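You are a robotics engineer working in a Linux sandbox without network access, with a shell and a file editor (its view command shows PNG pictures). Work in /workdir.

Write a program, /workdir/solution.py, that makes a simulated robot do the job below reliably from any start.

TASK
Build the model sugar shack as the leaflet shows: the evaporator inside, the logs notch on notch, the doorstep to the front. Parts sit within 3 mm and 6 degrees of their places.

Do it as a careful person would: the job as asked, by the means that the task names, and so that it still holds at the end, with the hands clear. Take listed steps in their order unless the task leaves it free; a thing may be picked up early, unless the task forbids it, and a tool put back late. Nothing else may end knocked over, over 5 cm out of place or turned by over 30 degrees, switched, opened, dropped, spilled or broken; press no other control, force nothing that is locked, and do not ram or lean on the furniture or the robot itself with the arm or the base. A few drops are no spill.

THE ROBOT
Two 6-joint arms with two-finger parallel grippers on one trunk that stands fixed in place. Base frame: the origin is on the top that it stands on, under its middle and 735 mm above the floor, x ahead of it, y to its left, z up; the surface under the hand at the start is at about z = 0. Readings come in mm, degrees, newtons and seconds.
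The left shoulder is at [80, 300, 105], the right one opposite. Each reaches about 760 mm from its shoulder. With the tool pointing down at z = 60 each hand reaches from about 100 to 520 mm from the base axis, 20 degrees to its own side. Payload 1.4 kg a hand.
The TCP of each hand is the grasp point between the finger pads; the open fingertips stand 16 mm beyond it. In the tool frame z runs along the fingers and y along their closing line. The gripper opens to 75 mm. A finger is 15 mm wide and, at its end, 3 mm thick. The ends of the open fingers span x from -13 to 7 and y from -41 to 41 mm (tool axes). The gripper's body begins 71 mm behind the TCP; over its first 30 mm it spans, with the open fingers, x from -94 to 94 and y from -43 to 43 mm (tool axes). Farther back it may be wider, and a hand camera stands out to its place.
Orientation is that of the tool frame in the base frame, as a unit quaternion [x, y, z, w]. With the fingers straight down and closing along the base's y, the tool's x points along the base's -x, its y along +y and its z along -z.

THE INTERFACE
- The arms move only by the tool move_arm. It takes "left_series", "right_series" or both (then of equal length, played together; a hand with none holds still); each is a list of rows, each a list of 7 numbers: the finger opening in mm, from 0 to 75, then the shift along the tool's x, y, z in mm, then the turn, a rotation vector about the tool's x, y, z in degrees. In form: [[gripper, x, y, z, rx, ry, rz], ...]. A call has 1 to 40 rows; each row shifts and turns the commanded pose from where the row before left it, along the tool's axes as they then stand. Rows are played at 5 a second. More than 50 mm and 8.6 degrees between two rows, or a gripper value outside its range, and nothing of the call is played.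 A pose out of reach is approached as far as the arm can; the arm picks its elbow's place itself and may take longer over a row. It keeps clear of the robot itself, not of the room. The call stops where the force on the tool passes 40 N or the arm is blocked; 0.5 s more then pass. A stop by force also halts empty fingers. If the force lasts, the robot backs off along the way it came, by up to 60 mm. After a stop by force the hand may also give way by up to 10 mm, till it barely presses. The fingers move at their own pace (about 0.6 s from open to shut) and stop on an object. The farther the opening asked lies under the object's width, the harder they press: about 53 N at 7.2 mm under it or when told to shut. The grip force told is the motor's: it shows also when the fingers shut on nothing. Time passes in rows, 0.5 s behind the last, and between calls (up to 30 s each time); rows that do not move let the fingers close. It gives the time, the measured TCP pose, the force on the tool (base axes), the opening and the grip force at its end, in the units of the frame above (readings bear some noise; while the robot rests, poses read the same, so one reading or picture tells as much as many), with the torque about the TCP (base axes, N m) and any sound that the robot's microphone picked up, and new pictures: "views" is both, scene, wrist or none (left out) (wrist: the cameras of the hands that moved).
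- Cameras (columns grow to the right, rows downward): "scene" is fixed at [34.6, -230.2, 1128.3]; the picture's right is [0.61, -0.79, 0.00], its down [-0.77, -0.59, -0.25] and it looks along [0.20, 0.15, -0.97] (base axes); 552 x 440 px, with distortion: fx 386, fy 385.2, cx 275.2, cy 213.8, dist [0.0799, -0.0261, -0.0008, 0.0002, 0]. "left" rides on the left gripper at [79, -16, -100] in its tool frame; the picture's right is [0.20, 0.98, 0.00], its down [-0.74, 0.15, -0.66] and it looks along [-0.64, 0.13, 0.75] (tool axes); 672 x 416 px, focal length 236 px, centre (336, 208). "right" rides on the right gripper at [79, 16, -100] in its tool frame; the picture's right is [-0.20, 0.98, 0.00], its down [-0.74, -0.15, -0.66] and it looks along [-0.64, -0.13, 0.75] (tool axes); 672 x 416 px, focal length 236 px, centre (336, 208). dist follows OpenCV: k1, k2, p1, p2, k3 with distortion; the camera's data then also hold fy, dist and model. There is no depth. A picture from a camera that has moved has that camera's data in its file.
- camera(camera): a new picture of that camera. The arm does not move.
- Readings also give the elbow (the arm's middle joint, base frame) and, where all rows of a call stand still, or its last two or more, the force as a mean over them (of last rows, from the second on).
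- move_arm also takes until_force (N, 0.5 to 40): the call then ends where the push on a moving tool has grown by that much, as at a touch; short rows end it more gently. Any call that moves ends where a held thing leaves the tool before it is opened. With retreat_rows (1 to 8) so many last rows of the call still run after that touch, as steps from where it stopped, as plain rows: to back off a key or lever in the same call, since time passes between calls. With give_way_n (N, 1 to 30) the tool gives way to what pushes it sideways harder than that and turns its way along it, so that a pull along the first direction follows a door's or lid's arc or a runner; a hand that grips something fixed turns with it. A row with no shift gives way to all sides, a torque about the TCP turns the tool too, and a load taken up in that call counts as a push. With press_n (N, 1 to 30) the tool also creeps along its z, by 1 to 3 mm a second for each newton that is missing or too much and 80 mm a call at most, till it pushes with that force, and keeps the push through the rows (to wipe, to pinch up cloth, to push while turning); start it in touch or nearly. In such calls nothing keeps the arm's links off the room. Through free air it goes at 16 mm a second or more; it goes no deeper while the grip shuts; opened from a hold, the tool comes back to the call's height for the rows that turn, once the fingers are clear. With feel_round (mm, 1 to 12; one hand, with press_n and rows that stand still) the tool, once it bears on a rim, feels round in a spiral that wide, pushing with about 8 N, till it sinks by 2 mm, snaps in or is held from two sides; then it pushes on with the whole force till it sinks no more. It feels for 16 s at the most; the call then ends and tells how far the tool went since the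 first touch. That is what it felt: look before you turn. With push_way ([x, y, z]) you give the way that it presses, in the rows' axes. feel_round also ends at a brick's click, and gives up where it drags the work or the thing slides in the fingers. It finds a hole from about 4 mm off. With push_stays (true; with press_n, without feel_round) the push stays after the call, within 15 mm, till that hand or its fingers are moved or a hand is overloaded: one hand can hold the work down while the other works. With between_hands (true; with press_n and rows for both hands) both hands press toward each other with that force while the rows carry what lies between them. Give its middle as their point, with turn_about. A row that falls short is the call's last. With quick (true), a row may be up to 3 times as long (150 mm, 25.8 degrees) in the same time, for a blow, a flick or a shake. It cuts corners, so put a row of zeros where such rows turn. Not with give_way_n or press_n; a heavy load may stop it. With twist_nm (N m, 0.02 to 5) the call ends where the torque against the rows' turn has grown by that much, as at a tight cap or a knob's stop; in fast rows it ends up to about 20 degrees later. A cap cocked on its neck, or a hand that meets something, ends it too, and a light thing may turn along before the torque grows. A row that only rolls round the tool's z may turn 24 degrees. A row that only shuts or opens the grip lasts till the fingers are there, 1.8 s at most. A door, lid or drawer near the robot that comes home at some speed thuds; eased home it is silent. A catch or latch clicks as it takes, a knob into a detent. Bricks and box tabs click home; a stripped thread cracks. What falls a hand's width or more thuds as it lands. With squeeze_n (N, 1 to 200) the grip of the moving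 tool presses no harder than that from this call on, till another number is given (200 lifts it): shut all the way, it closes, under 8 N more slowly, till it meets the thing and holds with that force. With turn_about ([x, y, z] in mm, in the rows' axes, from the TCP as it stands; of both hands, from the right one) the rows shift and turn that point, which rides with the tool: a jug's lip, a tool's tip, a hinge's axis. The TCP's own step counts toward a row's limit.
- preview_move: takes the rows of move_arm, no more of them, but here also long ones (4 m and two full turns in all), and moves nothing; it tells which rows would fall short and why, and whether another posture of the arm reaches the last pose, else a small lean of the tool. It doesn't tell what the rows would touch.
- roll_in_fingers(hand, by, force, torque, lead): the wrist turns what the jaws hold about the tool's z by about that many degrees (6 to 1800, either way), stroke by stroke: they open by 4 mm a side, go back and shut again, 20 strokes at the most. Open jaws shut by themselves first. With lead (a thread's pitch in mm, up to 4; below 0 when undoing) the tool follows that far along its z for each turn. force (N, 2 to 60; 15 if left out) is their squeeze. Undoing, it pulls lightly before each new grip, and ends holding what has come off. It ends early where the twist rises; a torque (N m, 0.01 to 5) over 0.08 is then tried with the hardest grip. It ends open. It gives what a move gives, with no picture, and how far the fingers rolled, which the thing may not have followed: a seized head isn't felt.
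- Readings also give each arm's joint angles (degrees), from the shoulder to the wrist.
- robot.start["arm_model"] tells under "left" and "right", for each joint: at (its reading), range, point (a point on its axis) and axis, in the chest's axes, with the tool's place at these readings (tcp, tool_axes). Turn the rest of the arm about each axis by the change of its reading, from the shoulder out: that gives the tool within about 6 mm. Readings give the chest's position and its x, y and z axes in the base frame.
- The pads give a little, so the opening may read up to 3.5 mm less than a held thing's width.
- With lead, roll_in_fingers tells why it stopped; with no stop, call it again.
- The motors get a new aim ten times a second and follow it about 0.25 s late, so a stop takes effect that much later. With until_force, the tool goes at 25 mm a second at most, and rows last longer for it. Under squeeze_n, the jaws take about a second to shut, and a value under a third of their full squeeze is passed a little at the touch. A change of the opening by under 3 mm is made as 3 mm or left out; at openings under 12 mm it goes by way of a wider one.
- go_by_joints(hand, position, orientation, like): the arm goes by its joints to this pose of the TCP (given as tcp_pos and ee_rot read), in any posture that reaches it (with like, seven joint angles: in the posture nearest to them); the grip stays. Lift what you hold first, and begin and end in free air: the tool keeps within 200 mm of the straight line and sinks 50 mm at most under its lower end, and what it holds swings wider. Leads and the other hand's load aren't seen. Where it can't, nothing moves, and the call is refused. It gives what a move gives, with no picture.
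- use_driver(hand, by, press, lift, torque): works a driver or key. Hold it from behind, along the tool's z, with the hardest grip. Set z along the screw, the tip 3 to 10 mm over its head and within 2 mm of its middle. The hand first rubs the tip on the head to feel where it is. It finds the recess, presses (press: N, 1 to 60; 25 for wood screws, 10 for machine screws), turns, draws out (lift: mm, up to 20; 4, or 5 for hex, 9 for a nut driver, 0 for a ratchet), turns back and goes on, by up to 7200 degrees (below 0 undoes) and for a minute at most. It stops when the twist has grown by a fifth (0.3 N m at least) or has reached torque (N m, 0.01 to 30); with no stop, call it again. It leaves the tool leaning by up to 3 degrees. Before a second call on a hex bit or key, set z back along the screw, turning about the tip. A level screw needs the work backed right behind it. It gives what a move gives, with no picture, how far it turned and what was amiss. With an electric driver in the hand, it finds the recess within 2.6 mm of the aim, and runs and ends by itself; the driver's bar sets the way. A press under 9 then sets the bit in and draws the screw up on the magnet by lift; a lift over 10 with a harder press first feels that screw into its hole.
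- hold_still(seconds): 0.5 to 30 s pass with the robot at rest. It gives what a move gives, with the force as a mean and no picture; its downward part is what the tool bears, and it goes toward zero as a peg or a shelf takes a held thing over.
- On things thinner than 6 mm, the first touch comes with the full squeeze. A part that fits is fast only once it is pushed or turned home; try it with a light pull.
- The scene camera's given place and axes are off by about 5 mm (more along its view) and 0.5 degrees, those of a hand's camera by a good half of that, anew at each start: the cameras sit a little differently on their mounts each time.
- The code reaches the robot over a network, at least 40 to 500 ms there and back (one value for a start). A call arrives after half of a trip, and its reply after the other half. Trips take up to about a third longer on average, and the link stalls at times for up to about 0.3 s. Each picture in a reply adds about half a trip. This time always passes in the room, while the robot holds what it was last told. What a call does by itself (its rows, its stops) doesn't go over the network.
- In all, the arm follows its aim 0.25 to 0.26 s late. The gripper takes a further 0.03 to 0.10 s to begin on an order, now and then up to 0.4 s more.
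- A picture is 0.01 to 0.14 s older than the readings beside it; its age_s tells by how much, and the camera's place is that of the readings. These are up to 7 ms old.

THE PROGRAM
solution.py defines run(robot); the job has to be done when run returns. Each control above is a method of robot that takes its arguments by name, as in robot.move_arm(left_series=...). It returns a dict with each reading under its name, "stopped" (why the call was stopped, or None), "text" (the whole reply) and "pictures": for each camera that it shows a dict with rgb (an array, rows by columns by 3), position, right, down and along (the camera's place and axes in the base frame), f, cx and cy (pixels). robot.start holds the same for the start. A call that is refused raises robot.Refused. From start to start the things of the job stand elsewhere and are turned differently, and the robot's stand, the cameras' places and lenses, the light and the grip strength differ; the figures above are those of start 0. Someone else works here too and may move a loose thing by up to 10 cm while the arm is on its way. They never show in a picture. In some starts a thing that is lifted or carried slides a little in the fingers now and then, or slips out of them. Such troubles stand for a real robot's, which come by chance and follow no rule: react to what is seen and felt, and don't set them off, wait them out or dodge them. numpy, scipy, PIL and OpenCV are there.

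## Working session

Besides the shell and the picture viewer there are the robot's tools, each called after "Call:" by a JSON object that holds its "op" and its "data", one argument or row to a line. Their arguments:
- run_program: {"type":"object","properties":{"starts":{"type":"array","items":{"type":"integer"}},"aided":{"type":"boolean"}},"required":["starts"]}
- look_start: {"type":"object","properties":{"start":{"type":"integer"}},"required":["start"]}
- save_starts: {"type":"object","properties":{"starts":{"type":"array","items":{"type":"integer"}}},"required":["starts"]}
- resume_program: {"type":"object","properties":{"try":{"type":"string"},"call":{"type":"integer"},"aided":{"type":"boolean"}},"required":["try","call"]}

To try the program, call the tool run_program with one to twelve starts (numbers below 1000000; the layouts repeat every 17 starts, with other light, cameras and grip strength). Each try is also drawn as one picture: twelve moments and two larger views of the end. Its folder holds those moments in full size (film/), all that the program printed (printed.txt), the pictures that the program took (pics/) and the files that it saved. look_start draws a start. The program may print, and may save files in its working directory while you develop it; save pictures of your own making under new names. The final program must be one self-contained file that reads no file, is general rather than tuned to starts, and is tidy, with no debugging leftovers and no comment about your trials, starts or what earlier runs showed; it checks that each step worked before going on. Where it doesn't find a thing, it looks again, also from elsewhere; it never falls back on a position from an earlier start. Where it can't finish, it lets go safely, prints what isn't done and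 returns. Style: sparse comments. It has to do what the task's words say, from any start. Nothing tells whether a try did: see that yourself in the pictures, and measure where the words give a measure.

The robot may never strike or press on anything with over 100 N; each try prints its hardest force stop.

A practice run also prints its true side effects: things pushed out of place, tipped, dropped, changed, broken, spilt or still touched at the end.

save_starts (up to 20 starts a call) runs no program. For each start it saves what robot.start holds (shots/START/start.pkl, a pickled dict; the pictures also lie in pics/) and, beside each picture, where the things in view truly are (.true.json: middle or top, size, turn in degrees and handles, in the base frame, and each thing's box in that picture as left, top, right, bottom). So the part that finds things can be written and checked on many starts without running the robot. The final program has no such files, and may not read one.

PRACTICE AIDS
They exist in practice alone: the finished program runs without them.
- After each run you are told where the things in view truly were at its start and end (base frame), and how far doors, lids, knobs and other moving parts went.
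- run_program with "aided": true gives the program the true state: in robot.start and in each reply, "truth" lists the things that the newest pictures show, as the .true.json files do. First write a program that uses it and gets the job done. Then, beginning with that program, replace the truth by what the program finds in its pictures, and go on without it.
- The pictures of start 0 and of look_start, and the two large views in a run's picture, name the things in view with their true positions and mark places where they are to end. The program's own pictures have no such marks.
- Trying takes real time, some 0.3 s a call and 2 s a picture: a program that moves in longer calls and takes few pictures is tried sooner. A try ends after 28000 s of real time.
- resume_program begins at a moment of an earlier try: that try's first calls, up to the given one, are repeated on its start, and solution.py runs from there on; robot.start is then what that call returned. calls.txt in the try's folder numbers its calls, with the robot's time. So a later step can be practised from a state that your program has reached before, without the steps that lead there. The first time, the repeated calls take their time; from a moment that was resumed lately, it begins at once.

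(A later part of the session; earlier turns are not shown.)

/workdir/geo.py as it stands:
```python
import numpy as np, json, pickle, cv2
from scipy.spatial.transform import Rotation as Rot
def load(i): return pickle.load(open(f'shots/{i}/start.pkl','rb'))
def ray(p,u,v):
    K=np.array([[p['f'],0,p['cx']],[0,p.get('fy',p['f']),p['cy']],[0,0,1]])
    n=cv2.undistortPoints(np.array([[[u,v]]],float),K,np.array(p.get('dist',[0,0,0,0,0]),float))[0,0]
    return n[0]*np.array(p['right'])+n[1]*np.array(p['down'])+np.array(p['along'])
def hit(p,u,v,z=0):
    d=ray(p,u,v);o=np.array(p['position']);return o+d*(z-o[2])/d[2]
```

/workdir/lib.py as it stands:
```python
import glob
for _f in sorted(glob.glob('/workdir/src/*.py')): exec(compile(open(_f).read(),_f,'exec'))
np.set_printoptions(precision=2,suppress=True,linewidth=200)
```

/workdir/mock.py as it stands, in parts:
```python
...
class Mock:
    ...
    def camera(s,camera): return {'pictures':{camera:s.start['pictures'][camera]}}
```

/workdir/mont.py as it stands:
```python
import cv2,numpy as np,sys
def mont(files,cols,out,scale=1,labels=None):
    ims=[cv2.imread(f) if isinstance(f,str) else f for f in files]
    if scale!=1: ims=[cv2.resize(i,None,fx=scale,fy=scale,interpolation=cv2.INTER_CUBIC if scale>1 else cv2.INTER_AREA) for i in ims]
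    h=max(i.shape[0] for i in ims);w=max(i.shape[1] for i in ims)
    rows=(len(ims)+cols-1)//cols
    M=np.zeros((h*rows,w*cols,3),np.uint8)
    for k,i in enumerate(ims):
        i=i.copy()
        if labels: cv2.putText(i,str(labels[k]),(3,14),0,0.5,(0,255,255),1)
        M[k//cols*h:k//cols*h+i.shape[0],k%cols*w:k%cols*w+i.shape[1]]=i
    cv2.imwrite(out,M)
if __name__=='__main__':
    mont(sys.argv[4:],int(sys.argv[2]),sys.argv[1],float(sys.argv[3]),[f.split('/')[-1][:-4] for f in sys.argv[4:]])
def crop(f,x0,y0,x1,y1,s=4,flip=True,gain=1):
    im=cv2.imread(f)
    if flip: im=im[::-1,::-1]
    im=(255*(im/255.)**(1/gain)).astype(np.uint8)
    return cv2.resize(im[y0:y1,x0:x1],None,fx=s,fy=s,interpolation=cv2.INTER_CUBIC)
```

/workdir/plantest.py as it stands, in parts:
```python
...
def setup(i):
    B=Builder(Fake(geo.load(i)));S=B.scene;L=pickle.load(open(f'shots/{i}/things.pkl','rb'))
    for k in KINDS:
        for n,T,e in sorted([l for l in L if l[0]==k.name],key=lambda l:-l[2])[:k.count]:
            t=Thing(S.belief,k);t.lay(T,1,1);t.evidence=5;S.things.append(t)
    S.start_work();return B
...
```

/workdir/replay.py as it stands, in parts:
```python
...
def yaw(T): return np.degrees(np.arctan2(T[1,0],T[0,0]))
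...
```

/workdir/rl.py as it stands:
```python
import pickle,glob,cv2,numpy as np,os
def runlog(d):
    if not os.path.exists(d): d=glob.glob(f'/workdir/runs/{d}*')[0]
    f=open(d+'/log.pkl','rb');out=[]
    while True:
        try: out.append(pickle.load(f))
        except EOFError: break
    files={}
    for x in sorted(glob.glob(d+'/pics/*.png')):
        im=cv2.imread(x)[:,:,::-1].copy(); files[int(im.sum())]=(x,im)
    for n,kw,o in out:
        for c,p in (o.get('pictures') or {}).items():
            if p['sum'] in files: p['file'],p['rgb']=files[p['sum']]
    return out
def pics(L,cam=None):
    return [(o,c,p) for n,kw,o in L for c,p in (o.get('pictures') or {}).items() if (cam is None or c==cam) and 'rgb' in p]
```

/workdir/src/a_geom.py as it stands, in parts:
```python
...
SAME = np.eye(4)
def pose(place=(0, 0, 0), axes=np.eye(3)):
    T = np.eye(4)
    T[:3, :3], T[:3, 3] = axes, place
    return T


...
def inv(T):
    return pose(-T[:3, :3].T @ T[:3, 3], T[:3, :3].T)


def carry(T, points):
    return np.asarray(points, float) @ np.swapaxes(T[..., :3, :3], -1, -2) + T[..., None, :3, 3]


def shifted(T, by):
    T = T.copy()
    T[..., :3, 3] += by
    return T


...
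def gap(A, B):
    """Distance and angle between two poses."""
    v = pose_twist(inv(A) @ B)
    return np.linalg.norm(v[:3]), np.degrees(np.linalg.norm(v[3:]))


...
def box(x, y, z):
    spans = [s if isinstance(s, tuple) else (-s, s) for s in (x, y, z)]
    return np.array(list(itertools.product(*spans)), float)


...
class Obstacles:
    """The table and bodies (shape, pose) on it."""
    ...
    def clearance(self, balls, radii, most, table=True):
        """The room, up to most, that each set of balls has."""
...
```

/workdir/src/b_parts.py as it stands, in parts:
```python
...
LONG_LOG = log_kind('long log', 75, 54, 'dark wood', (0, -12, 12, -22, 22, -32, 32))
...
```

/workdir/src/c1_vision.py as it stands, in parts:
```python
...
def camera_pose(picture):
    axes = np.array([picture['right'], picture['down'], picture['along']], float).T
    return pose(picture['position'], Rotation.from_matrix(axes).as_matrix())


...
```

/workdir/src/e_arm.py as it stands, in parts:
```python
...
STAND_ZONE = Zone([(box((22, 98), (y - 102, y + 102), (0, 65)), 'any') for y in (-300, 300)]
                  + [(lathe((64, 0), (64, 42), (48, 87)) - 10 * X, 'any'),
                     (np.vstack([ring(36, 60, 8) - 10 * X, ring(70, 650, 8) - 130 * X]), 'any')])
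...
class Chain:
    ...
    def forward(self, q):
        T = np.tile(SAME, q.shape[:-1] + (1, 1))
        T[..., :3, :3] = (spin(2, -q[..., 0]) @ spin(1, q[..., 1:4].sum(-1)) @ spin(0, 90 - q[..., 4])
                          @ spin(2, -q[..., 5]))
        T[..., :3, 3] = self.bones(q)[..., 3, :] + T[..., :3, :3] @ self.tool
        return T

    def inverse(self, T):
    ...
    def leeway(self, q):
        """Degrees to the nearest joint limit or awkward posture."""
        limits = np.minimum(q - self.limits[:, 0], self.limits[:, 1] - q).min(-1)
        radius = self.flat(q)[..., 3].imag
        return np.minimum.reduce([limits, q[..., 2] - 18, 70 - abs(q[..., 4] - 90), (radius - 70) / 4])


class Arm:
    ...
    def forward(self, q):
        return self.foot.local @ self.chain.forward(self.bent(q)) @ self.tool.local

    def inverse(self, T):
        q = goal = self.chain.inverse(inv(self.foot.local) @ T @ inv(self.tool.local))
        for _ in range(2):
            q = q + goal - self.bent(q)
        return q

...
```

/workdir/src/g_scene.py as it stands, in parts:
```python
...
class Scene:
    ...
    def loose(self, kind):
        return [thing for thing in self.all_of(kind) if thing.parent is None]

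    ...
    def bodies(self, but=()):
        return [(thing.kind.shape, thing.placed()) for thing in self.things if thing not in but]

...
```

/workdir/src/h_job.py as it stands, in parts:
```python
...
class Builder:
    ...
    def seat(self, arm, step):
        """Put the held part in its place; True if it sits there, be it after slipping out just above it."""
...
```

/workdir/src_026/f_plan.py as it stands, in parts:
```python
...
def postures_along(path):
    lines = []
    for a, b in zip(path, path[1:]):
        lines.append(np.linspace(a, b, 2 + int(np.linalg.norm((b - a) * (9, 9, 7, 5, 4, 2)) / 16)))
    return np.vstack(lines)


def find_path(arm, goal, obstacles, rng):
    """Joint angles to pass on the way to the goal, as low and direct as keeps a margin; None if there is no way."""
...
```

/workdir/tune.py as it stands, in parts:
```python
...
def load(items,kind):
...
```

View /workdir/runs/027_start103/film.png

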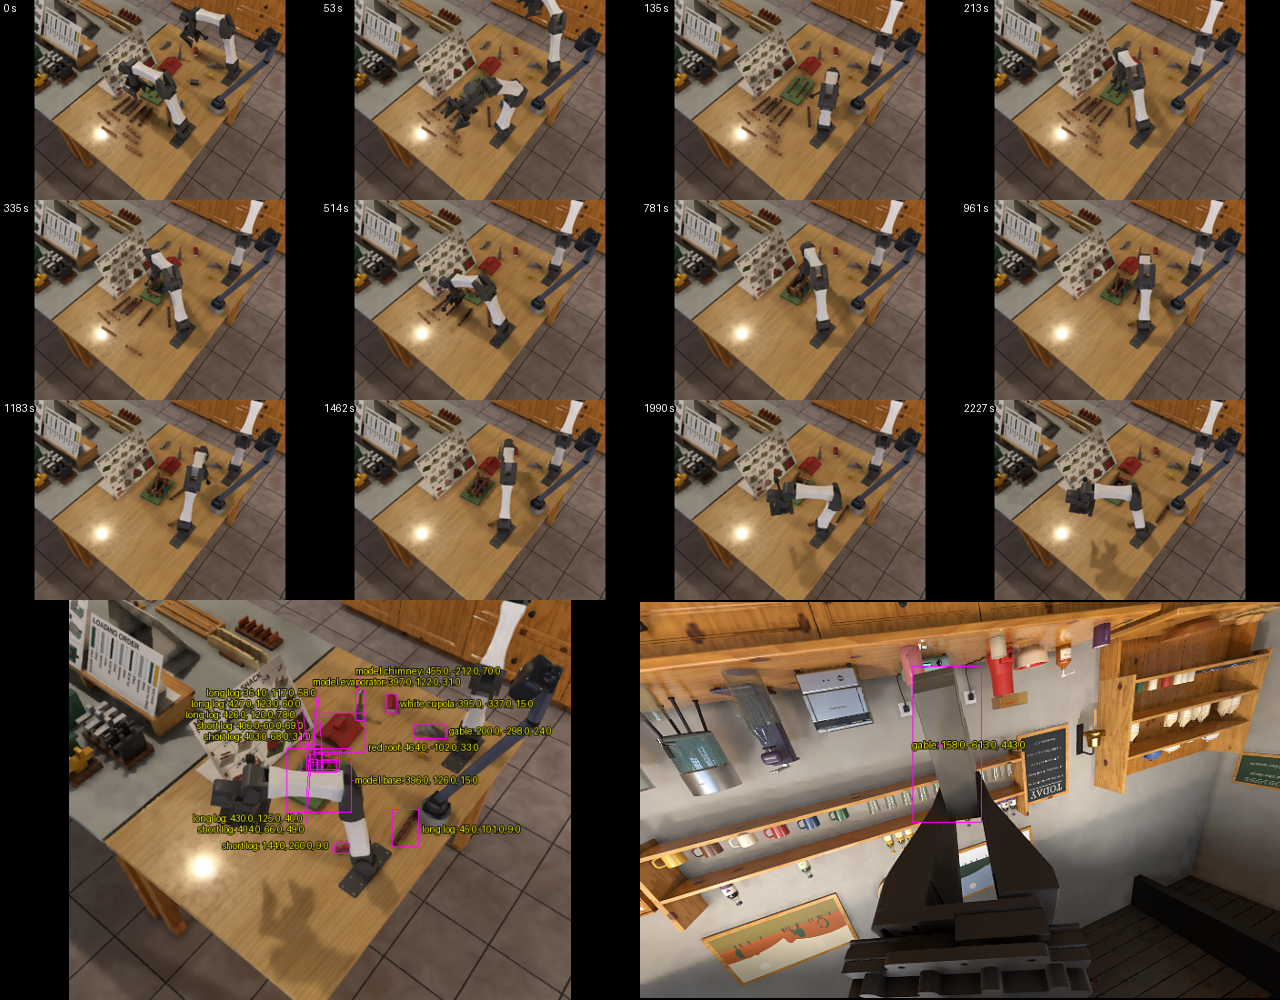

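```bash
cd /workdir && cp -r src src_027 && ls runs/027_start103 runs/027_start103/film; ls runs/027_start103/pics | wc -l; ls runs/027_start103/pics | head; head -c 1500 runs/027_start103/calls.txt; cat rerun.py replay.py | head -80
```

```text
runs/027_start103:
calls.txt
film
film.png
pics
printed.txt
solution.py

runs/027_start103/film:
00_0s.png
01_53s.png
02_135s.png
03_213s.png
04_335s.png
05_514s.png
06_781s.png
07_961s.png
08_1183s.png
09_1462s.png
10_1990s.png
11_2227s.png
598
000_left.json
000_left.png
000_right.json
000_right.png
000_scene.json
000_scene.png
012_right.json
012_right.png
016_right.json
016_right.png
1 4.8 s move_arm
2 5.7 s go_by_joints
3 8.6 s move_arm
4 9.4 s go_by_joints
5 13.6 s move_arm
6 14.5 s go_by_joints
7 18.9 s move_arm
8 19.8 s go_by_joints
9 20.6 s move_arm
10 26.4 s move_arm
11 27.2 s go_by_joints
12 28.1 s move_arm
13 35.0 s move_arm
14 35.9 s go_by_joints
15 36.7 s move_arm
16 41.2 s move_arm
17 42.1 s go_by_joints
18 42.9 s move_arm
19 48.0 s move_arm
20 48.9 s go_by_joints
21 49.7 s move_arm
22 53.5 s move_arm
23 54.3 s go_by_joints
24 55.1 s move_arm
25 57.8 s move_arm
26 58.7 s go_by_joints
27 59.5 s move_arm
28 61.1 s move_arm
29 62.0 s go_by_joints
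30 62.8 s move_arm
31 65.6 s move_arm
32 66.4 s go_by_joints
33 67.2 s move_arm
34 71.0 s move_arm
35 71.8 s go_by_joints
36 72.7 s move_arm
37 80.0 s move_arm
38 80.9 s go_by_joints
39 81.7 s move_arm
40 88.4 s move_arm
41 89.2 s go_by_joints
42 92.8 s move_arm
43 93.6 s go_by_joints
44 94.5 s move_arm
45 97.5 s move_arm
46 98.4 s go_by_joints
47 99.2 s move_arm
48 103.8 s move_arm
49 104.7 s go_by_joints
50 105.5 s move_arm
51 108.3 s move_arm
52 109.2 s go_by_joints
53 110.0 s move_arm
54 112.6 s move_arm
55 121.3 s move_arm
56 122.8 s move_arm
57 123.6 s go_by_joints
58 124.5 s move_arm
59 125.7 s go_by_joints
60 126.6 s go_by_joints
61 127.5 s go_by_joints
62 128.3 s go_by_joints
63 129.2 s go_by_joints
64 130.0 s go_by_joints
65 131.2 s move_arm
66 132.1 s go_by_joints
67 132.9 s go_by_joints
68 133.8 s go_by_joints
69 134.6 s go_by_joints
70 135.5 s move_arm
71 140.3 s move_arm
72 141.2 s go_by_joi"replay a try's log through its own program, to make snapshots"
import os,sys;os.environ['OMP_NUM_THREADS']='1';os.environ['OPENBLAS_NUM_THREADS']='1'
sys.path.insert(0,'/workdir')
from rl import *
from multiprocessing import Pool
class Done(BaseException): pass
class Mock:
    class Refused(Exception): pass
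    def __init__(s,d): s.L=runlog(d);s.start=s.L[0][2];s.k=1
    def __getattr__(s,n):
        def f(**kw):
            if s.k>=len(s.L): raise Done
            m,k,o=s.L[s.k]
            same=m==n and set(k)==set(kw) and all(np.shape(kw[a])==np.shape(k[a]) and np.allclose(kw[a],k[a],atol=.05) for a in kw if not isinstance(kw[a],str))
            if not same:
                if n=='go_by_joints': raise s.Refused('refused')
                print('diverged at',s.k);raise Done
            s.k+=1;return o
        return f
def f(d):
    d=os.path.abspath(d);R=Mock(d);g={};exec(compile(open(d+'/solution.py').read(),'sol','exec'),g);os.chdir(d)
    exec(open('/workdir/spy.py').read().replace("open('trace.txt','w')","open('trace2.txt','w')"),g)
    try: g['spy_run'](R)
    except Done: pass
    print(d,R.k,len(R.L),flush=True)
if __name__=='__main__':
    with Pool(2,maxtasksperchild=1) as p: p.map(f,[os.path.abspath(a) for a in sys.argv[1:]],1)
from lib import *
import geo,json,os,sys,time,pickle
from rl import runlog
from mont import mont
class Fake:
    def __init__(s,start): s.start=start
def survey(i):
    "start, list of (side, reply, command, picture)"
    st=geo.load(i);d=glob.glob(f'/workdir/runs/00[89]_start{i}')[0];out=[]
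    if os.path.exists(d+'/log.pkl'):
        L=runlog(d);st=L[0][2];cmd={c:read_pose(st,c) for c in('left','right')};track={c:Arm(Fake(st),c,Belief()) for c in cmd}
        for n,kw,o in L[1:]:
            for c in cmd:
                for r in kw.get(c+'_series',[]): cmd[c]=cmd[c]@twist_pose(np.r_[r[1:4],np.radians(r[4:])])
            if n=='camera': o={**last,**o}
            last=o
            for c,p in (o.get('pictures') or {}).items(): out.append((c,o,dict(cmd),p))
        return st,out
    def pic(f):
        p=json.load(open(f[:-4]+'.json'));p['rgb']=cv2.imread(f)[:,:,::-1].copy();return p
    M={c:inv(read_pose(st,c))@camera_pose(pic(f'{d}/pics/000_{c}.png')) for c in('left','right')}
    ch={c:Chain(st['arm_model'][c],np.array(st['chest position'])) for c in M}
    for f in sorted(glob.glob(d+'/pics/*.png'))[3:]:
        c=f.split('_')[-1][:-4];p=pic(f);o=dict(st);cmd={}
        for s in M:
            T=camera_pose(p)@inv(M[s]) if s==c else ch[s].forward(np.array([-70*(1 if s=='left' else -1),-12,62,62,90,0.]))
            o[s+'_tcp_pos']=T[:3,3];o[s+'_ee_rot']=Rotation.from_matrix(T[:3,:3]).as_quat();cmd[s]=T
        out.append((c,o,cmd,p))
    return st,out
def draw(view,fits=(),bodies=(),hiders=(),s=1,flip=True,texts=()):
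    im=cv2.resize(view.rgb[:,:,::-1].astype(np.uint8),None,fx=s,fy=s,interpolation=cv2.INTER_CUBIC)
    def dot(p,c): cv2.circle(im,tuple(np.int32(((p+.5)*s-.5)*16)),int(4*s+6),c,-1,cv2.LINE_AA,4)
    for f in fits:
        for p,m in zip(f.edges['pixels'],f.matched): dot(p,((255,255,0) if f.thing else (0,255,255)) if m else (255,0,255))
    if bodies:
        for p in view.edge_points(list(bodies),list(hiders),3)['pixels']: dot(p,(255,255,255))
    if flip: im=im[::-1,::-1].copy()
    for p,t in texts:
        p=(np.array(p)+.5)*s
        if flip: p=np.array(im.shape[1::-1])-p
        cv2.putText(im,t,tuple(np.int32(p)),0,.4,(255,255,255),1)
    return im
NAMES={'model base':'base','red roof':'roof','white cupola':'cupola','model chimney':'chimney'}
def yaw(T): return np.degrees(np.arctan2(T[1,0],T[0,0]))
_match=View.match
def spy_match(s,parts,T,prior,hiders):
    f=_match(s,parts,T,prior,hiders)
    if f: f.kind=parts[0][0];f.thing=None;s.__dict__.setdefault('fits',[]).append(f)
    return f
View.match=spy_match
_learn=Scene.learn
def spy_learn(s,view,thing,fit):
    fit.thing=thing;return _learn(s,view,thing,fit)
```

```bash
cd /workdir && cat mont.py; python3 - <<'EOF'
import glob,json,os
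T={int(l.split()[0]):l.split()[1] for l in open('runs/027_start103/calls.txt')}
out=[]
for f in sorted(glob.glob('runs/027_start103/pics/*.json'),key=lambda f:int(os.path.basename(f).split('_')[0])):
    j=json.load(open(f));n=int(os.path.basename(f).split('_')[0])
    out.append('%s%s(%d,%d,%d)'%(n,os.path.basename(f).split('_')[1][0],*j['position']))
print(' '.join(out))
EOF
```

```text
import cv2,numpy as np,sys
def mont(files,cols,out,scale=1,labels=None):
    ims=[cv2.imread(f) if isinstance(f,str) else f for f in files]
    if scale!=1: ims=[cv2.resize(i,None,fx=scale,fy=scale,interpolation=cv2.INTER_CUBIC if scale>1 else cv2.INTER_AREA) for i in ims]
    h=max(i.shape[0] for i in ims);w=max(i.shape[1] for i in ims)
    rows=(len(ims)+cols-1)//cols
    M=np.zeros((h*rows,w*cols,3),np.uint8)
    for k,i in enumerate(ims):
        i=i.copy()
        if labels: cv2.putText(i,str(labels[k]),(3,14),0,0.5,(0,255,255),1)
        M[k//cols*h:k//cols*h+i.shape[0],k%cols*w:k%cols*w+i.shape[1]]=i
    cv2.imwrite(out,M)
if __name__=='__main__':
    mont(sys.argv[4:],int(sys.argv[2]),sys.argv[1],float(sys.argv[3]),[f.split('/')[-1][:-4] for f in sys.argv[4:]])
def crop(f,x0,y0,x1,y1,s=4,flip=True,gain=1):
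    im=cv2.imread(f)
    if flip: im=im[::-1,::-1]
    im=(255*(im/255.)**(1/gain)).astype(np.uint8)
    return cv2.resize(im[y0:y1,x0:x1],None,fx=s,fy=s,interpolation=cv2.INTER_CUBIC)
0l(319,279,228) 0s(-327,1017,1496) 0r(316,-279,230) 12r(443,-248,330) 16r(183,-56,379) 20r(312,-273,358) 24r(208,19,321) 28r(450,-114,385) 32r(487,-435,355) 36r(250,-445,320) 39r(237,-445,336) 43r(448,-421,333) 47r(257,-92,333) 51r(181,-464,391) 58l(324,418,342) 61l(370,496,364) 66l(164,530,360) 69l(120,528,407) 76l(216,208,176) 89l(216,204,166) 93l(269,99,181) 97l(269,100,172) 112l(269,100,159) 121l(269,100,196) 126l(293,-29,159) 138l(292,-29,151) 142l(374,197,162) 146l(374,198,152) 157l(374,197,141) 166l(374,198,179) 170l(211,473,127) 182l(212,473,129) 186l(308,40,151) 189l(308,39,139) 202l(308,40,129) 209l(308,40,153) 214l(218,502,140) 224l(219,502,142) 228l(315,149,163) 231l(314,149,154) 238l(314,149,141) 247l(314,151,171) 252l(360,457,126) 262l(359,456,126) 265l(405,218,156) 269l(405,217,143) 276l(405,217,134) 284l(404,219,163) 289l(477,291,139) 299l(476,291,141) 302l(342,173,204) 307l(342,170,161) 319l(342,171,152) 326l(342,171,175) 331l(332,547,130) 342l(332,546,129) 345l(307,39,169) 350l(308,40,158) 362l(309,40,149) 369l(308,40,171) 374l(147,547,142) 383l(147,547,145) 386l(315,149,182) 389l(315,149,172) 402l(315,149,161) 409l(314,149,185) 413l(409,433,128) 424l(408,434,129) 427l(404,220,177) 430l(404,219,165) 443l(404,219,155) 450l(405,218,178) 454l(521,287,126) 465l(520,288,125) 469l(341,190,181) 474l(340,188,163) 485l(340,189,153) 494l(340,190,183) 498l(460,467,209) 501l(369,669,299) 504l(341,225,189) 509l(393,453,126) 519l(393,452,127) 522l(309,40,187) 525l(309,39,174) 531l(308,40,164) 539l(308,40,187) 543l(409,520,107) 554l(409,521,111) 557l(281,146,170) 560l(282,145,159) 570l(282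,145,147) 577l(282,145,171) 581l(290,457,108) 592l(292,459,109) 595l(403,235,174) 598l(402,234,161) 612l(403,233,154) 619l(403,234,176) 623l(152,284,137) 634l(154,284,139) 638l(342,171,209) 641l(381,87,226) 644l(382,86,213) 655l(382,87,212) 658l(382,88,215) 669l(382,86,211) 672l(381,87,215) 683l(382,87,211) 686l(381,87,216) 698l(383,85,211) 701l(382,86,215) 713l(381,86,212) 716l(381,86,216) 722l(383,87,212) 730l(382,87,227) 733l(382,87,213) 743l(382,86,210) 746l(382,87,216) 755l(382,87,211) 758l(382,87,216) 767l(382,87,210) 770l(380,87,217) 781l(383,85,210) 784l(382,86,215) 797l(381,85,210) 800l(381,86,216) 811l(383,86,210) 818l(226,118,157) 832l(227,116,159) 836l(399,243,212) 839l(104,102,212) 843l(206,179,130) 853l(207,180,128) 857l(338,212,194) 862r(277,-28,343) 865r(267,69,327) 868r(473,-176,357) 873l(336,212,195) 877l(336,212,184) 886l(337,211,176) 890l(337,206,188) 902l(337,206,182) 905l(338,202,192) 918l(338,200,185) 921l(339,194,199) 937l(338,196,190) 940l(340,190,203) 956l(340,189,195) 959l(341,183,208) 972l(339,182,200) 979l(261,128,153) 993l(259,127,158) 997l(468,229,183) 1001l(108,-10,176) 1005l(260,131,128) 1015l(261,131,129) 1018l(342,178,195) 1021l(341,178,184) 1027l(342,177,179) 1030l(341,178,182) 1040l(341,177,179) 1043l(341,177,182) 1054l(341,176,178) 1057l(341,177,182) 1070l(342,178,178) 1073l(341,178,182) 1085l(343,177,179) 1088l(342,178,183) 1100l(340,176,179) 1107l(341,177,194) 1110l(341,177,183) 1115l(341,176,179) 1118l(341,177,182) 1128l(341,175,179) 1131l(341,176,185) 1143l(342,174,180) 1146l(341,175,184) 1153l(341,176,180) 1156l(340,177,183) 1167l(343,176,180) 1170l(342,177,184) 1182l(340,176,174) 1189l(340,176,196) 1195r(612,-210,188) 1200r(550,-340,146) 1218r(565,-340,121) 1221r(305,-31,127) 1238r(304,-32,154) 1244l(264,-37,144) 1260l(259,-37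,121) 1263l(295,36,197) 1269r(267,20,334) 1274l(247,212,119) 1289l(246,212,143) 1293l(245,209,151) 1304l(246,208,131) 1307l(292,38,208) 1311l(292,36,197) 1323l(292,36,193) 1326l(291,37,199) 1336l(293,37,190) 1339l(292,38,199) 1349l(294,37,191) 1352l(293,38,197) 1366l(291,37,191) 1369l(290,38,197) 1384l(292,38,190) 1387l(291,39,200) 1402l(294,36,191) 1411r(253,6,341) 1414r(456,-47,399) 1417r(348,-191,373) 1420r(228,-422,333) 1423r(190,-451,341) 1426r(352,-331,352) 1429r(281,-431,364) 1432r(222,-16,361) 1435r(188,-443,326) 1438r(444,-597,350) 1441r(520,-184,382) 1450l(395,421,356) 1453l(367,534,369) 1457l(389,448,133) 1469l(390,447,117) 1472l(312,42,196) 1476l(313,40,184) 1488l(314,40,179) 1491l(313,39,184) 1504l(314,39,176) 1507l(313,40,185) 1517l(315,39,176) 1520l(314,41,183) 1536l(314,39,176) 1539l(312,40,183) 1549l(314,41,177) 1552l(314,41,181) 1567l(316,39,176) 1574l(315,40,196) 1577l(314,40,184) 1586l(316,40,176) 1589l(315,40,184) 1596l(315,40,177) 1599l(314,41,184) 1613l(316,40,177) 1616l(316,41,180) 1623l(314,40,177) 1626l(313,40,181) 1641l(314,40,177) 1644l(313,41,183) 1658l(315,38,177) 1665l(255,129,118) 1680l(256,129,133) 1686r(271,-84,122) 1699r(268,-81,103) 1702r(289,71,176) 1708l(367,343,329) 1712l(346,363,362) 1715l(342,128,327) 1718l(313,453,370) 1721l(195,498,378) 1724l(443,426,358) 1727l(138,579,428) 1730l(156,465,393) 1733l(251,10,355) 1738r(357,-496,370) 1741r(444,-422,374) 1744r(264,-525,385) 1747r(192,-501,389) 1750r(365,-345,412) 1753r(128,-481,431) 1756r(369,-241,333) 1761l(289,375,349) 1764l(233,308,353) 1767l(271,389,356) 1770l(239,139,389) 1774l(299,301,304) 1777l(330,43,339) 1780l(370,572,380) 1783l(205,514,334) 1786l(119,510,380) 1789l(448,344,405) 1794r(314,-372,360) 1797r(416,-467,326) 1800r(465,-368,351) 1803r(246,-351,346) 1806r(193,-488,396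) 1809r(234,-531,307) 1812r(475,-334,385) 1817l(352,387,349) 1820l(296,211,382) 1823l(206,450,381) 1826l(363,346,408) 1829l(227,447,383) 1832l(388,135,365) 1836l(450,448,341) 1839l(180,633,351) 1842l(446,158,382) 1845l(401,397,356)
```

```bash
cd /workdir && cat > pm.py <<'EOF'
import sys,glob,cv2,numpy as np
from mont import mont
def pm(run,ns,out,cols=3,box=(120,60,520,330),s=1.3,gain=1.4):
    ims=[]
    for n in ns:
        f=[f for f in glob.glob('runs/%s/pics/%03d_*.png'%(run,n))][0]
        im=cv2.imread(f)[::-1,::-1];im=(255*(im/255.)**(1/gain)).astype(np.uint8)
        ims.append(cv2.resize(im[box[1]:box[3],box[0]:box[2]],None,fx=s,fy=s,interpolation=cv2.INTER_CUBIC))
    mont(ims,cols,out,1,ns)
EOF
python3 -c "
from pm import pm
pm('027_start103',[619,638,641,644,655,669,683,713,722],'/tmp/a.png',3,(130,100,560,416),1.2)"
```

```text
(no output)
```

View /tmp/a.png

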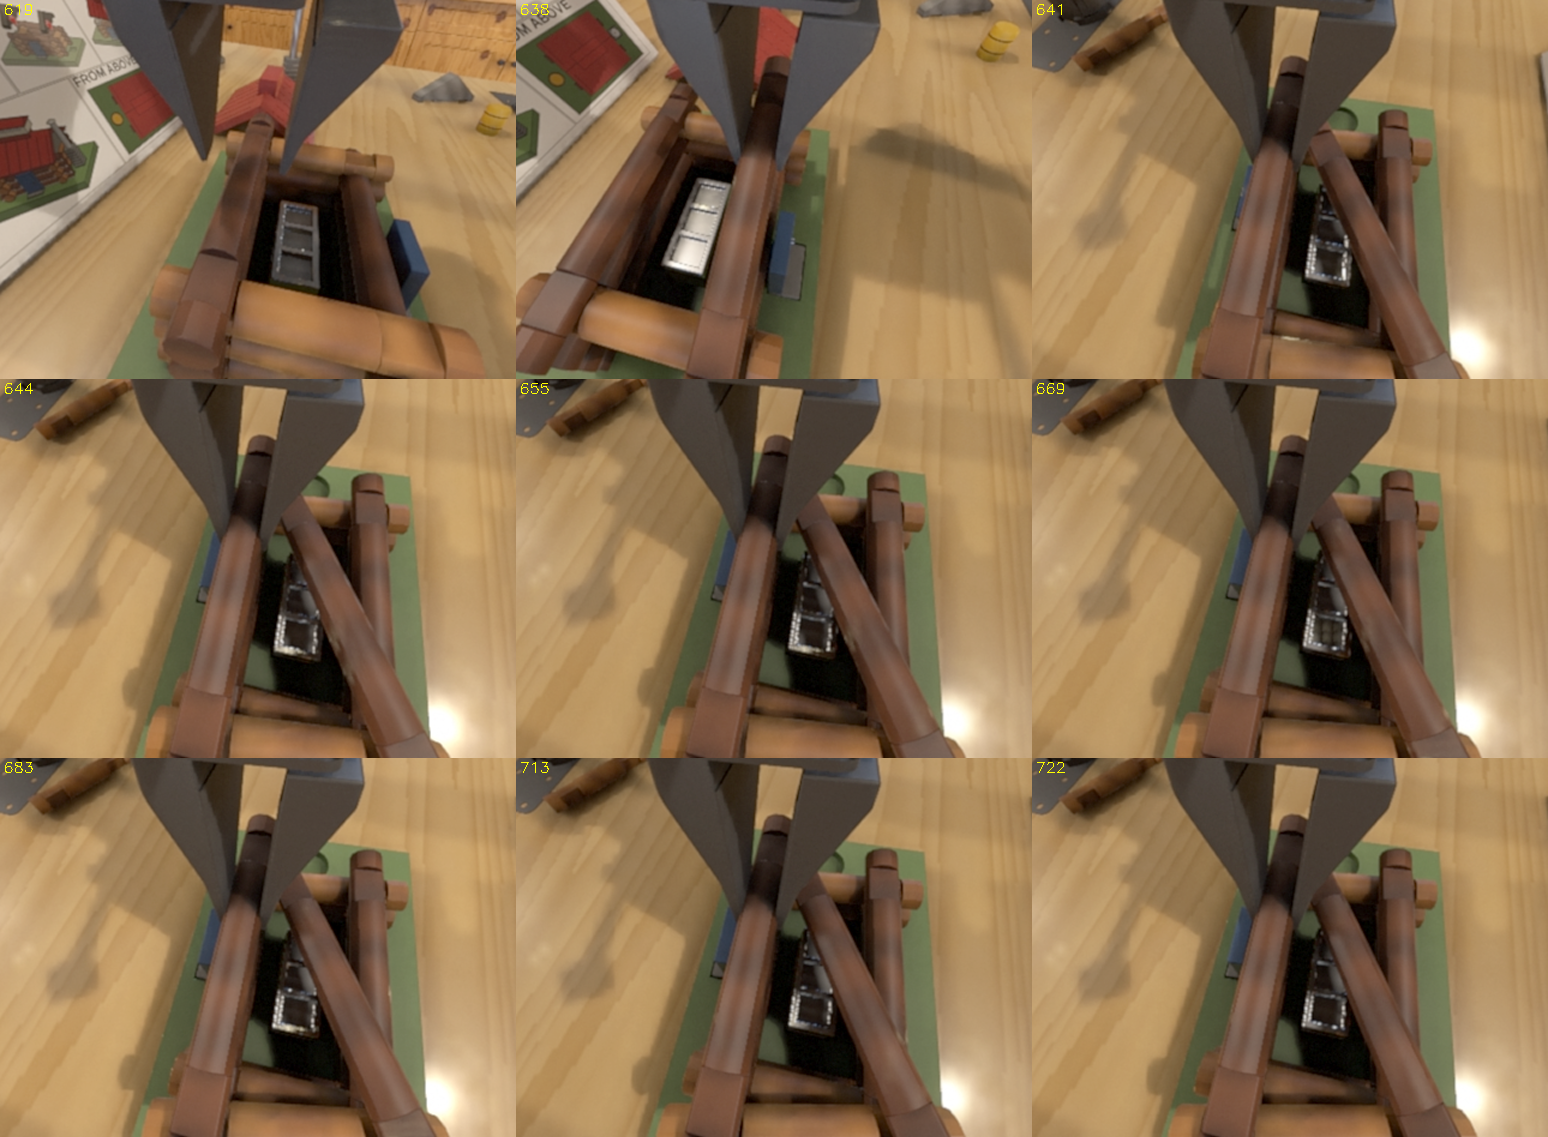

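```bash
cd /workdir && sed -n 608,626p runs/027_start103/calls.txt | tr '\n' ';'; cat runs/027_start103/pics/638_left.json; echo; cat lib.py | head -30; cat mock.py | head -70; cat plantest.py
```

```text
608 809.8 s go_by_joints;609 810.6 s go_by_joints;610 811.4 s go_by_joints;611 812.3 s go_by_joints;612 813.1 s go_by_joints;613 813.9 s go_by_joints;614 814.8 s go_by_joints;615 815.6 s go_by_joints;616 816.5 s go_by_joints;617 817.3 s move_arm;618 818.9 s go_by_joints;619 819.7 s go_by_joints;620 820.6 s move_arm;621 821.9 s go_by_joints;622 822.8 s go_by_joints;623 823.6 s go_by_joints;624 824.5 s go_by_joints;625 825.3 s go_by_joints;626 826.1 s go_by_joints;{"position": [342.3, 171.6, 209.7], "right": [0.9512, 0.3085, -0.0074], "down": [0.2364, -0.7129, 0.6602], "along": [0.1984, -0.6297, -0.7511], "f": 236.1, "cx": 336.0, "cy": 208.0, "age_s": 0.021}
import glob
for _f in sorted(glob.glob('/workdir/src/*.py')): exec(compile(open(_f).read(),_f,'exec'))
np.set_printoptions(precision=2,suppress=True,linewidth=200)
from lib import *
import geo
class Mock:
    class Refused(Exception): pass
    def __init__(s,i):
        s.start=geo.load(i);s.cmd={c:read_pose(s.start,c) for c in('left','right')};s.g={c:75. for c in s.cmd};s.t=0;s.calls=0;s.pics=0;s.block=0
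        s.ch={c:Chain(s.start['arm_model'][c],np.array(s.start['chest position'])) for c in s.cmd};s.q={c:s.ch[c].inverse(s.cmd[c]) for c in s.cmd};s.rng=np.random.default_rng(0)
    def track(s,c):
        a=s.ch[c].inverse(s.cmd[c]);r=np.array([.17,.6,.55,.42,.38,.35])*s.rng.uniform(.8,1.2,6);s.q[c]=np.clip(s.q[c],a-r,a+r)
    def reply(s,cams=()):
        o={'stopped':None,'time_s':s.t,'pictures':{c:s.start['pictures'][c] for c in cams}};s.pics+=len(cams);s.calls+=1
        for c,q in s.q.items():
            T=s.ch[c].forward(q);j=s.ch[c].mirrored(q).round(1).tolist();o[c+'_joint angles']=j[:2]+[0]+j[2:]
            o[c+'_tcp_pos']=T[:3,3].round(1).tolist();o[c+'_ee_rot']=Rotation.from_matrix(T[:3,:3]).as_quat().round(3).tolist();o[c+'_opening']=max(s.g[c],s.block if s.g[c]<s.block-5 else 0);o[c+'_force']=[0,0,0];o[c+'_grasp_force']=0
        return o
    def move_arm(s,views='none',**kw):
        cams=[]
        for c in s.cmd:
            rows=kw.get(c+'_series')
            if rows is None: continue
            assert 0<len(rows)<=40
            for r in rows:
                assert np.linalg.norm(r[1:4])<50 and np.linalg.norm(r[4:])<8.6 and 0<=r[0]<=75,r
                s.cmd[c]=s.cmd[c]@twist_pose(np.r_[r[1:4],np.radians(r[4:])]);s.g[c]=r[0];s.track(c)
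            s.t+=.2*len(rows)+.5
            if views=='wrist': cams.append(c)
        return s.reply(cams)
    def go_by_joints(s,hand,position,orientation,like):
        s.cmd[hand]=pose(position,Rotation.from_quat(orientation).as_matrix());s.track(hand);s.t+=.8;return s.reply()
    def camera(s,camera): return {'pictures':{camera:s.start['pictures'][camera]}}
import os;os.environ['OMP_NUM_THREADS']='1';os.environ['OPENBLAS_NUM_THREADS']='1'
from replay import *
from multiprocessing import Pool
def setup(i):
    B=Builder(Fake(geo.load(i)));S=B.scene;L=pickle.load(open(f'shots/{i}/things.pkl','rb'))
    for k in KINDS:
        for n,T,e in sorted([l for l in L if l[0]==k.name],key=lambda l:-l[2])[:k.count]:
            t=Thing(S.belief,k);t.lay(T,1,1);t.evidence=5;S.things.append(t)
    S.start_work();return B
def f(i):
    B=setup(i);out=[];t0=time.time()
    for st in B.steps:
        Zone.dared=0
        for tries in range(5):
            t1=time.time()
            try: g=B.plan(st)
            except Trouble: out.append('%s-XXX(%.0fs)'%(st.kind.name[:2],time.time()-t1));continue
            if g.cost>2.2 or g.spot is not None or st.kind is CHIMNEY: out.append('%s%s%.1f%s%s%s(%.0fs)'%(st.kind.name[:2],g.arm.side[0].upper(),g.cost,'~%d'%round((g.span-g.width)/.6) if g.span>g.width else '','' if g.spot is None else '*',' w%d z%d t%d'%(g.width,g.grasp[2,3],np.degrees(np.arccos(-g.grasp[2,2]))) if st.kind is CHIMNEY else '',time.time()-t1))
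            if g.spot is None: g.thing.parent,g.thing.local=B.base,st.seat;break
            g.thing.lay(g.spot,1,1);st.thing=g.thing
        else: break
    print('%2d'%i,' '.join(out),'%.0fs'%(time.time()-t0),flush=True)
if __name__=='__main__':
    with Pool(2) as p: p.map(f,[int(a) for a in sys.argv[1:]] or range(17),1)
```

```bash
cd /workdir && cat > t73.py <<'EOF'
from plantest import *
import json
B=setup(1);S=B.scene;arm=B.arms[0]
base=B.base;y=yaw(base.local);print(base.local[:3,3],y)
for st in B.steps[:13]:
    t=S.loose(st.kind)[0];t.parent,t.local,t.seat=base,st.seat,st.seat;st.thing=t
def tool(n):
    p=json.load(open('runs/027_start103/pics/%03d_left.json'%n));return camera_pose(p)@inv(arm.camera.local)
A,C=tool(638),tool(641);print(A[:3,3],C[:3,3],gap(A,C))
qa,qc=arm.chain.inverse(A),arm.chain.inverse(C);print(qa,qc,arm.chain.leeway(np.array([qa,qc])))
arm.flaws[:]=0
st=B.steps[13];seat=base.local@st.seat;print('seat',seat[:3,3])
for lift in (22,29,36):
    log=S.loose(LONG_LOG)[0] if not arm.held else arm.held
    arm.q=qa;T=shifted(seat,lift*Z);A2=shifted(A,(T@pose((22,0,0)))[:3,3]*0)
    # tool relative to log from the two poses
    log.parent=arm.tool;mid=(A[:3,3]+C[:3,3])/2
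    off=T[:3,3]-mid;off[2]=T[2,3]+10-A[2,3]
    A2,C2=shifted(A,off),shifted(C,off);qa,qc=arm.inverse(A2),arm.inverse(C2);arm.q=qa
    log.local=inv(A2)@T;arm.held=log;arm.held_width=18;arm.width=17
    ob=Obstacles([(STAND_ZONE,SAME)]+S.bodies([log]));path=find_path(arm,qc,ob,S.rng)
    q=postures_along([qa]+path);load=carry(log.local,log.kind.skin)
    print(lift,len(path),'tcp z',arm.forward(q)[::6,2,3].round(),'\n room',arm.clearance(q,ob,17,load)[::6].round())
EOF
python3 t73.py; awk '$1>=624 && $1<=640' runs/027_start103/calls.txt | tr '\n' ';'; ls runs/027_start103/pics | grep -c png; grep -c . runs/027_start103/calls.txt; grep -v -E 'move_arm$|go_by_joints$' runs/027_start103/calls.txt | head
```

```text
[400.57 129.35   0.  ] -83.20679358740405
[366.35  94.77 109.48] [360.68 139.64 110.59] (np.float64(45.239558812172405), np.float64(179.6869061474107))
[ 38.48  28.6   72.16  79.21  89.55 -45.23] [ 15.56   5.45 105.4   63.94  78.27 112.1 ] [8.79 5.9 ]
seat [367.28 121.35  76.  ]
22 3 tcp z [108. 133. 133. 134. 135. 136. 135.] 
 room [15. 25. 25. 25. 25. 25. 25.]
29 3 tcp z [115. 138. 137. 139. 141. 142. 133.] 
 room [21. 25. 25. 25. 25. 25. 25.]
36 3 tcp z [122. 145. 144. 146. 148. 149. 142.] 
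 room [25. 25. 25. 25. 25. 25. 25.]
624 824.5 s go_by_joints;625 825.3 s go_by_joints;626 826.1 s go_by_joints;627 827.0 s go_by_joints;628 827.9 s go_by_joints;629 828.7 s go_by_joints;630 829.5 s move_arm;631 831.1 s go_by_joints;632 831.9 s go_by_joints;633 832.8 s move_arm;634 834.1 s go_by_joints;635 835.0 s go_by_joints;636 835.8 s go_by_joints;637 836.7 s go_by_joints;638 837.5 s go_by_joints;639 838.3 s go_by_joints;640 839.2 s go_by_joints;299
1773
```

```bash
cd /workdir && awk '$1>=560 && $1<=612 {print $1,$2,$4}' runs/027_start103/calls.txt | sed 's/go_by_joints/j/;s/move_arm/M/' | tr '\n' ';'; sed -i 's/for lift in (22,29,36)/for lift in (16,22,29)/' t73.py; python3 t73.py | tail -6; grep -h -B1 -A12 'STEP 13' runs/025_start18/trace.txt | cut -c1-170 | head -20; grep -h -A14 ' PUT' runs/025_start18/trace.txt | sed -n '196,212p' | cut -c1-190
```

```text
560 750.8 j;561 751.7 M;562 753.6 j;563 754.8 M;564 755.6 j;565 756.6 j;566 757.5 j;567 758.3 j;568 759.4 M;569 764.8 M;570 765.6 j;571 766.7 M;572 767.5 M;573 768.8 j;574 769.6 j;575 770.5 j;576 771.3 j;577 772.1 j;578 773.7 M;579 774.5 j;580 775.4 j;581 776.4 j;582 777.2 j;583 778.1 M;584 781.2 M;585 782.1 j;586 782.9 M;587 789.7 M;588 790.5 j;589 791.4 M;590 793.0 j;591 793.8 j;592 794.6 M;593 796.0 j;594 796.8 j;595 797.7 j;596 798.5 j;597 799.4 j;598 800.2 j;599 801.1 j;600 801.9 j;601 802.8 j;602 803.7 j;603 804.5 M;604 805.9 j;605 806.7 j;606 807.5 M;607 808.9 j;608 809.8 j;609 810.6 j;610 811.4 j;611 812.3 j;612 813.1 j;16 3 tcp z [102. 127. 127. 127. 129. 129. 129.] 
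 room [10. 25. 25. 25. 25. 25. 24.]
22 3 tcp z [108. 133. 133. 134. 135. 136. 135.] 
 room [15. 25. 25. 25. 25. 25. 25.]
29 3 tcp z [115. 138. 137. 139. 141. 142. 133.] 
 room [21. 25. 25. 25. 25. 25. 25.]
  TRUTH base [396.0, 126.0] -84.0 2:0,0,0 3:0,-1,0 4:1,0,0 5:0,-1,0 6:1,0,0 7:1,-1,0 8:1,0,0 9:0,-1,0 10:0,0,0 11:0,-1,0 12:-2,-1,0
STEP 13 long log t1096 call 654
 PLAN long log left cost 1.4 at [206. 253.   9.] grasp [22.  0. 10.] w 18 18.0 tilt 0 spot None cpu 1.3
   nudge z41.0 err [-0.66 -0.   -0.75 -0.05  0.26 -0.02] dq [-0.04  0.14  0.1  -0.03 -0.16 -0.06] lag [-0.15  0.36  0.34 -0.35  0.57  0.06]
  travel left t1103 3 to [219. 237.  40.] q [ 28. -11. 134.  57.  89. -22.] err [-0.66 -0.   -0.75]
  grip 38.0 -> 38.4 0.1
  look #110 left call 658 shift [-0.99 -1.07 -0.51  0.11  0.11 -0.02] lea0.97 bar0.97 gab0.96 lon0.85 + [] - [] ? []
   nudge z32.3 err [-0.49  0.43 -0.97 -0.    0.04 -0.12] dq [-0.03 -0.02  0.26 -0.2  -0.02 -0.15] lag [-0.18  0.58  0.37 -0.4   0.02 -0.2 ]
   nudge z25.8 err [-0.06 -0.31 -1.02 -0.05  0.02 -0.14] dq [ 0.08  0.11  0.16 -0.28 -0.05 -0.07] lag [ 0.07  0.48  0.37 -0.32  0.05  0.07]
   nudge z21.0 err [-0.76  0.04 -0.82  0.08  0.18 -0.21] dq [ 0.12  0.12  0.14 -0.07 -0.01 -0.09] lag [-0.28  0.41  0.35 -0.48  0.01  0.09]
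   nudge z19.0 err [ 0.02  0.2  -0.35  0.14  0.34 -0.02] dq [-0.07  0.41 -0.19  0.15 -0.03 -0.09] lag [-0.22  0.06  0.59 -0.58  0.03  0.09]
  grip 8 -> 16.6 45.2
   nudge z21.4 err [-0.87  0.42  0.27  0.16  0.31  0.01] dq [ 0.01  0.12 -0.1   0.34  0.    0.01] lag [-0.01 -0.77 -0.52  0.2  -0.   -0.01]
   nudge z26.0 err [ 0.48 -0.09  0.78 -0.12 -0.19 -0.01] dq [-0.05 -0.22 -0.06  0.04 -0.02 -0.07] lag [ 0.05 -0.48 -0.58  0.48  0.02  0.07]
       held fit m0.92 n211 px0.15 tool-axes shift [ 0.09 -0.1  -0.28 -0.2  -0.01  0.14] belief shift [0. 0. 0. 0. 0. 0.]
       held fit m0.91 n211 px0.23 tool-axes shift [ 0.22 -0.16 -0.61 -0.14  0.14  0.11] belief shift [0. 0. 0. 0. 0. 0.]
       held fit m0.91 n210 px0.24 tool-axes shift [ 0.23 -0.18 -0.64 -0.32  0.14  0.16] belief shift [0. 0. 0. 0. 0. 0.]
  look #100 left call 596 shift [-1.31 -1.55 -0.87  0.06  0.06 -0.24] lea0.89 roo0.96 gab0.99 lon0.89 + [] - [] ? []
       base shift rel tool [ 1.69  1.49  0.94 -0.06 -0.06  0.23]
   nudge z101.8 err [-1.21 -0.08 -0.72  0.22  0.28  0.06] dq [0.13 0.01 0.09 0.18 0.21 0.14] lag [-0.34  0.62 -0.72  0.22 -0.59 -0.14]
   nudge z95.5 err [-0.02 -0.21 -1.53  0.16 -0.1   0.06] dq [ 0.12 -0.04  0.36 -0.44  0.21  0.14] lag [-0.28  0.64  0.23 -0.16 -0.58 -0.14]
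   nudge z90.3 err [ 0.14  0.13 -0.82  0.15  0.01  0.13] dq [ 0.05  0.04  0.1  -0.15  0.19  0.13] lag [-0.33  0.58  0.39 -0.34 -0.67 -0.13]
       held fit m0.91 n210 px0.13 tool-axes shift [ 0.06 -0.06 -0.21 -0.22 -0.03  0.11] belief shift [0. 0. 0. 0. 0. 0.]
       held fit m0.90 n211 px0.20 tool-axes shift [ 0.18 -0.13 -0.53 -0.15  0.11  0.09] belief shift [0. 0. 0. 0. 0. 0.]
       held fit m0.91 n209 px0.21 tool-axes shift [ 0.18 -0.14 -0.53 -0.33  0.1   0.14] belief shift [0. 0. 0. 0. 0. 0.]
  look #101 left call 600 shift [ 0.02 -0.09  0.35 -0.01 -0.06 -0.07] lea0.85 roo0.98 gab0.99 lon0.90 + [] - [] ? []
--
 PUT call 629
   nudge z110.2 err [-0.3  -0.61 -0.68 -0.13  0.02 -0.15] dq [ 0.04 -0.03  0.21 -0.18 -0.15 -0.09] lag [ 0.12  0.74  0.19 -0.19  0.52  0.09]
  travel left t1065 5 to [435. 133. 110.] q [ 23.  25.  77.  68.  72. -60.] err [-0.3  -0.61 -0.68]
       held fit m0.90 n218 px0.59 tool-axes shift [-0.35 -0.31 -0.1  -0.05 -0.19  0.13] belief shift [-0.45 -0.18 -0.01  0.02 -0.31  0.07]
```

Call:
{"op": "save_starts", "data": {
  "starts": [100,102,103,109]
}}

```text
shots/100: start.pkl, pics/000_scene.true.json, pics/000_right.true.json, pics/000_left.true.json
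shots/102: start.pkl, pics/000_scene.true.json, pics/000_right.true.json, pics/000_left.true.json
shots/103: start.pkl, pics/000_scene.true.json, pics/000_right.true.json, pics/000_left.true.json
shots/109: start.pkl, pics/000_scene.true.json, pics/000_right.true.json, pics/000_left.true.json
```

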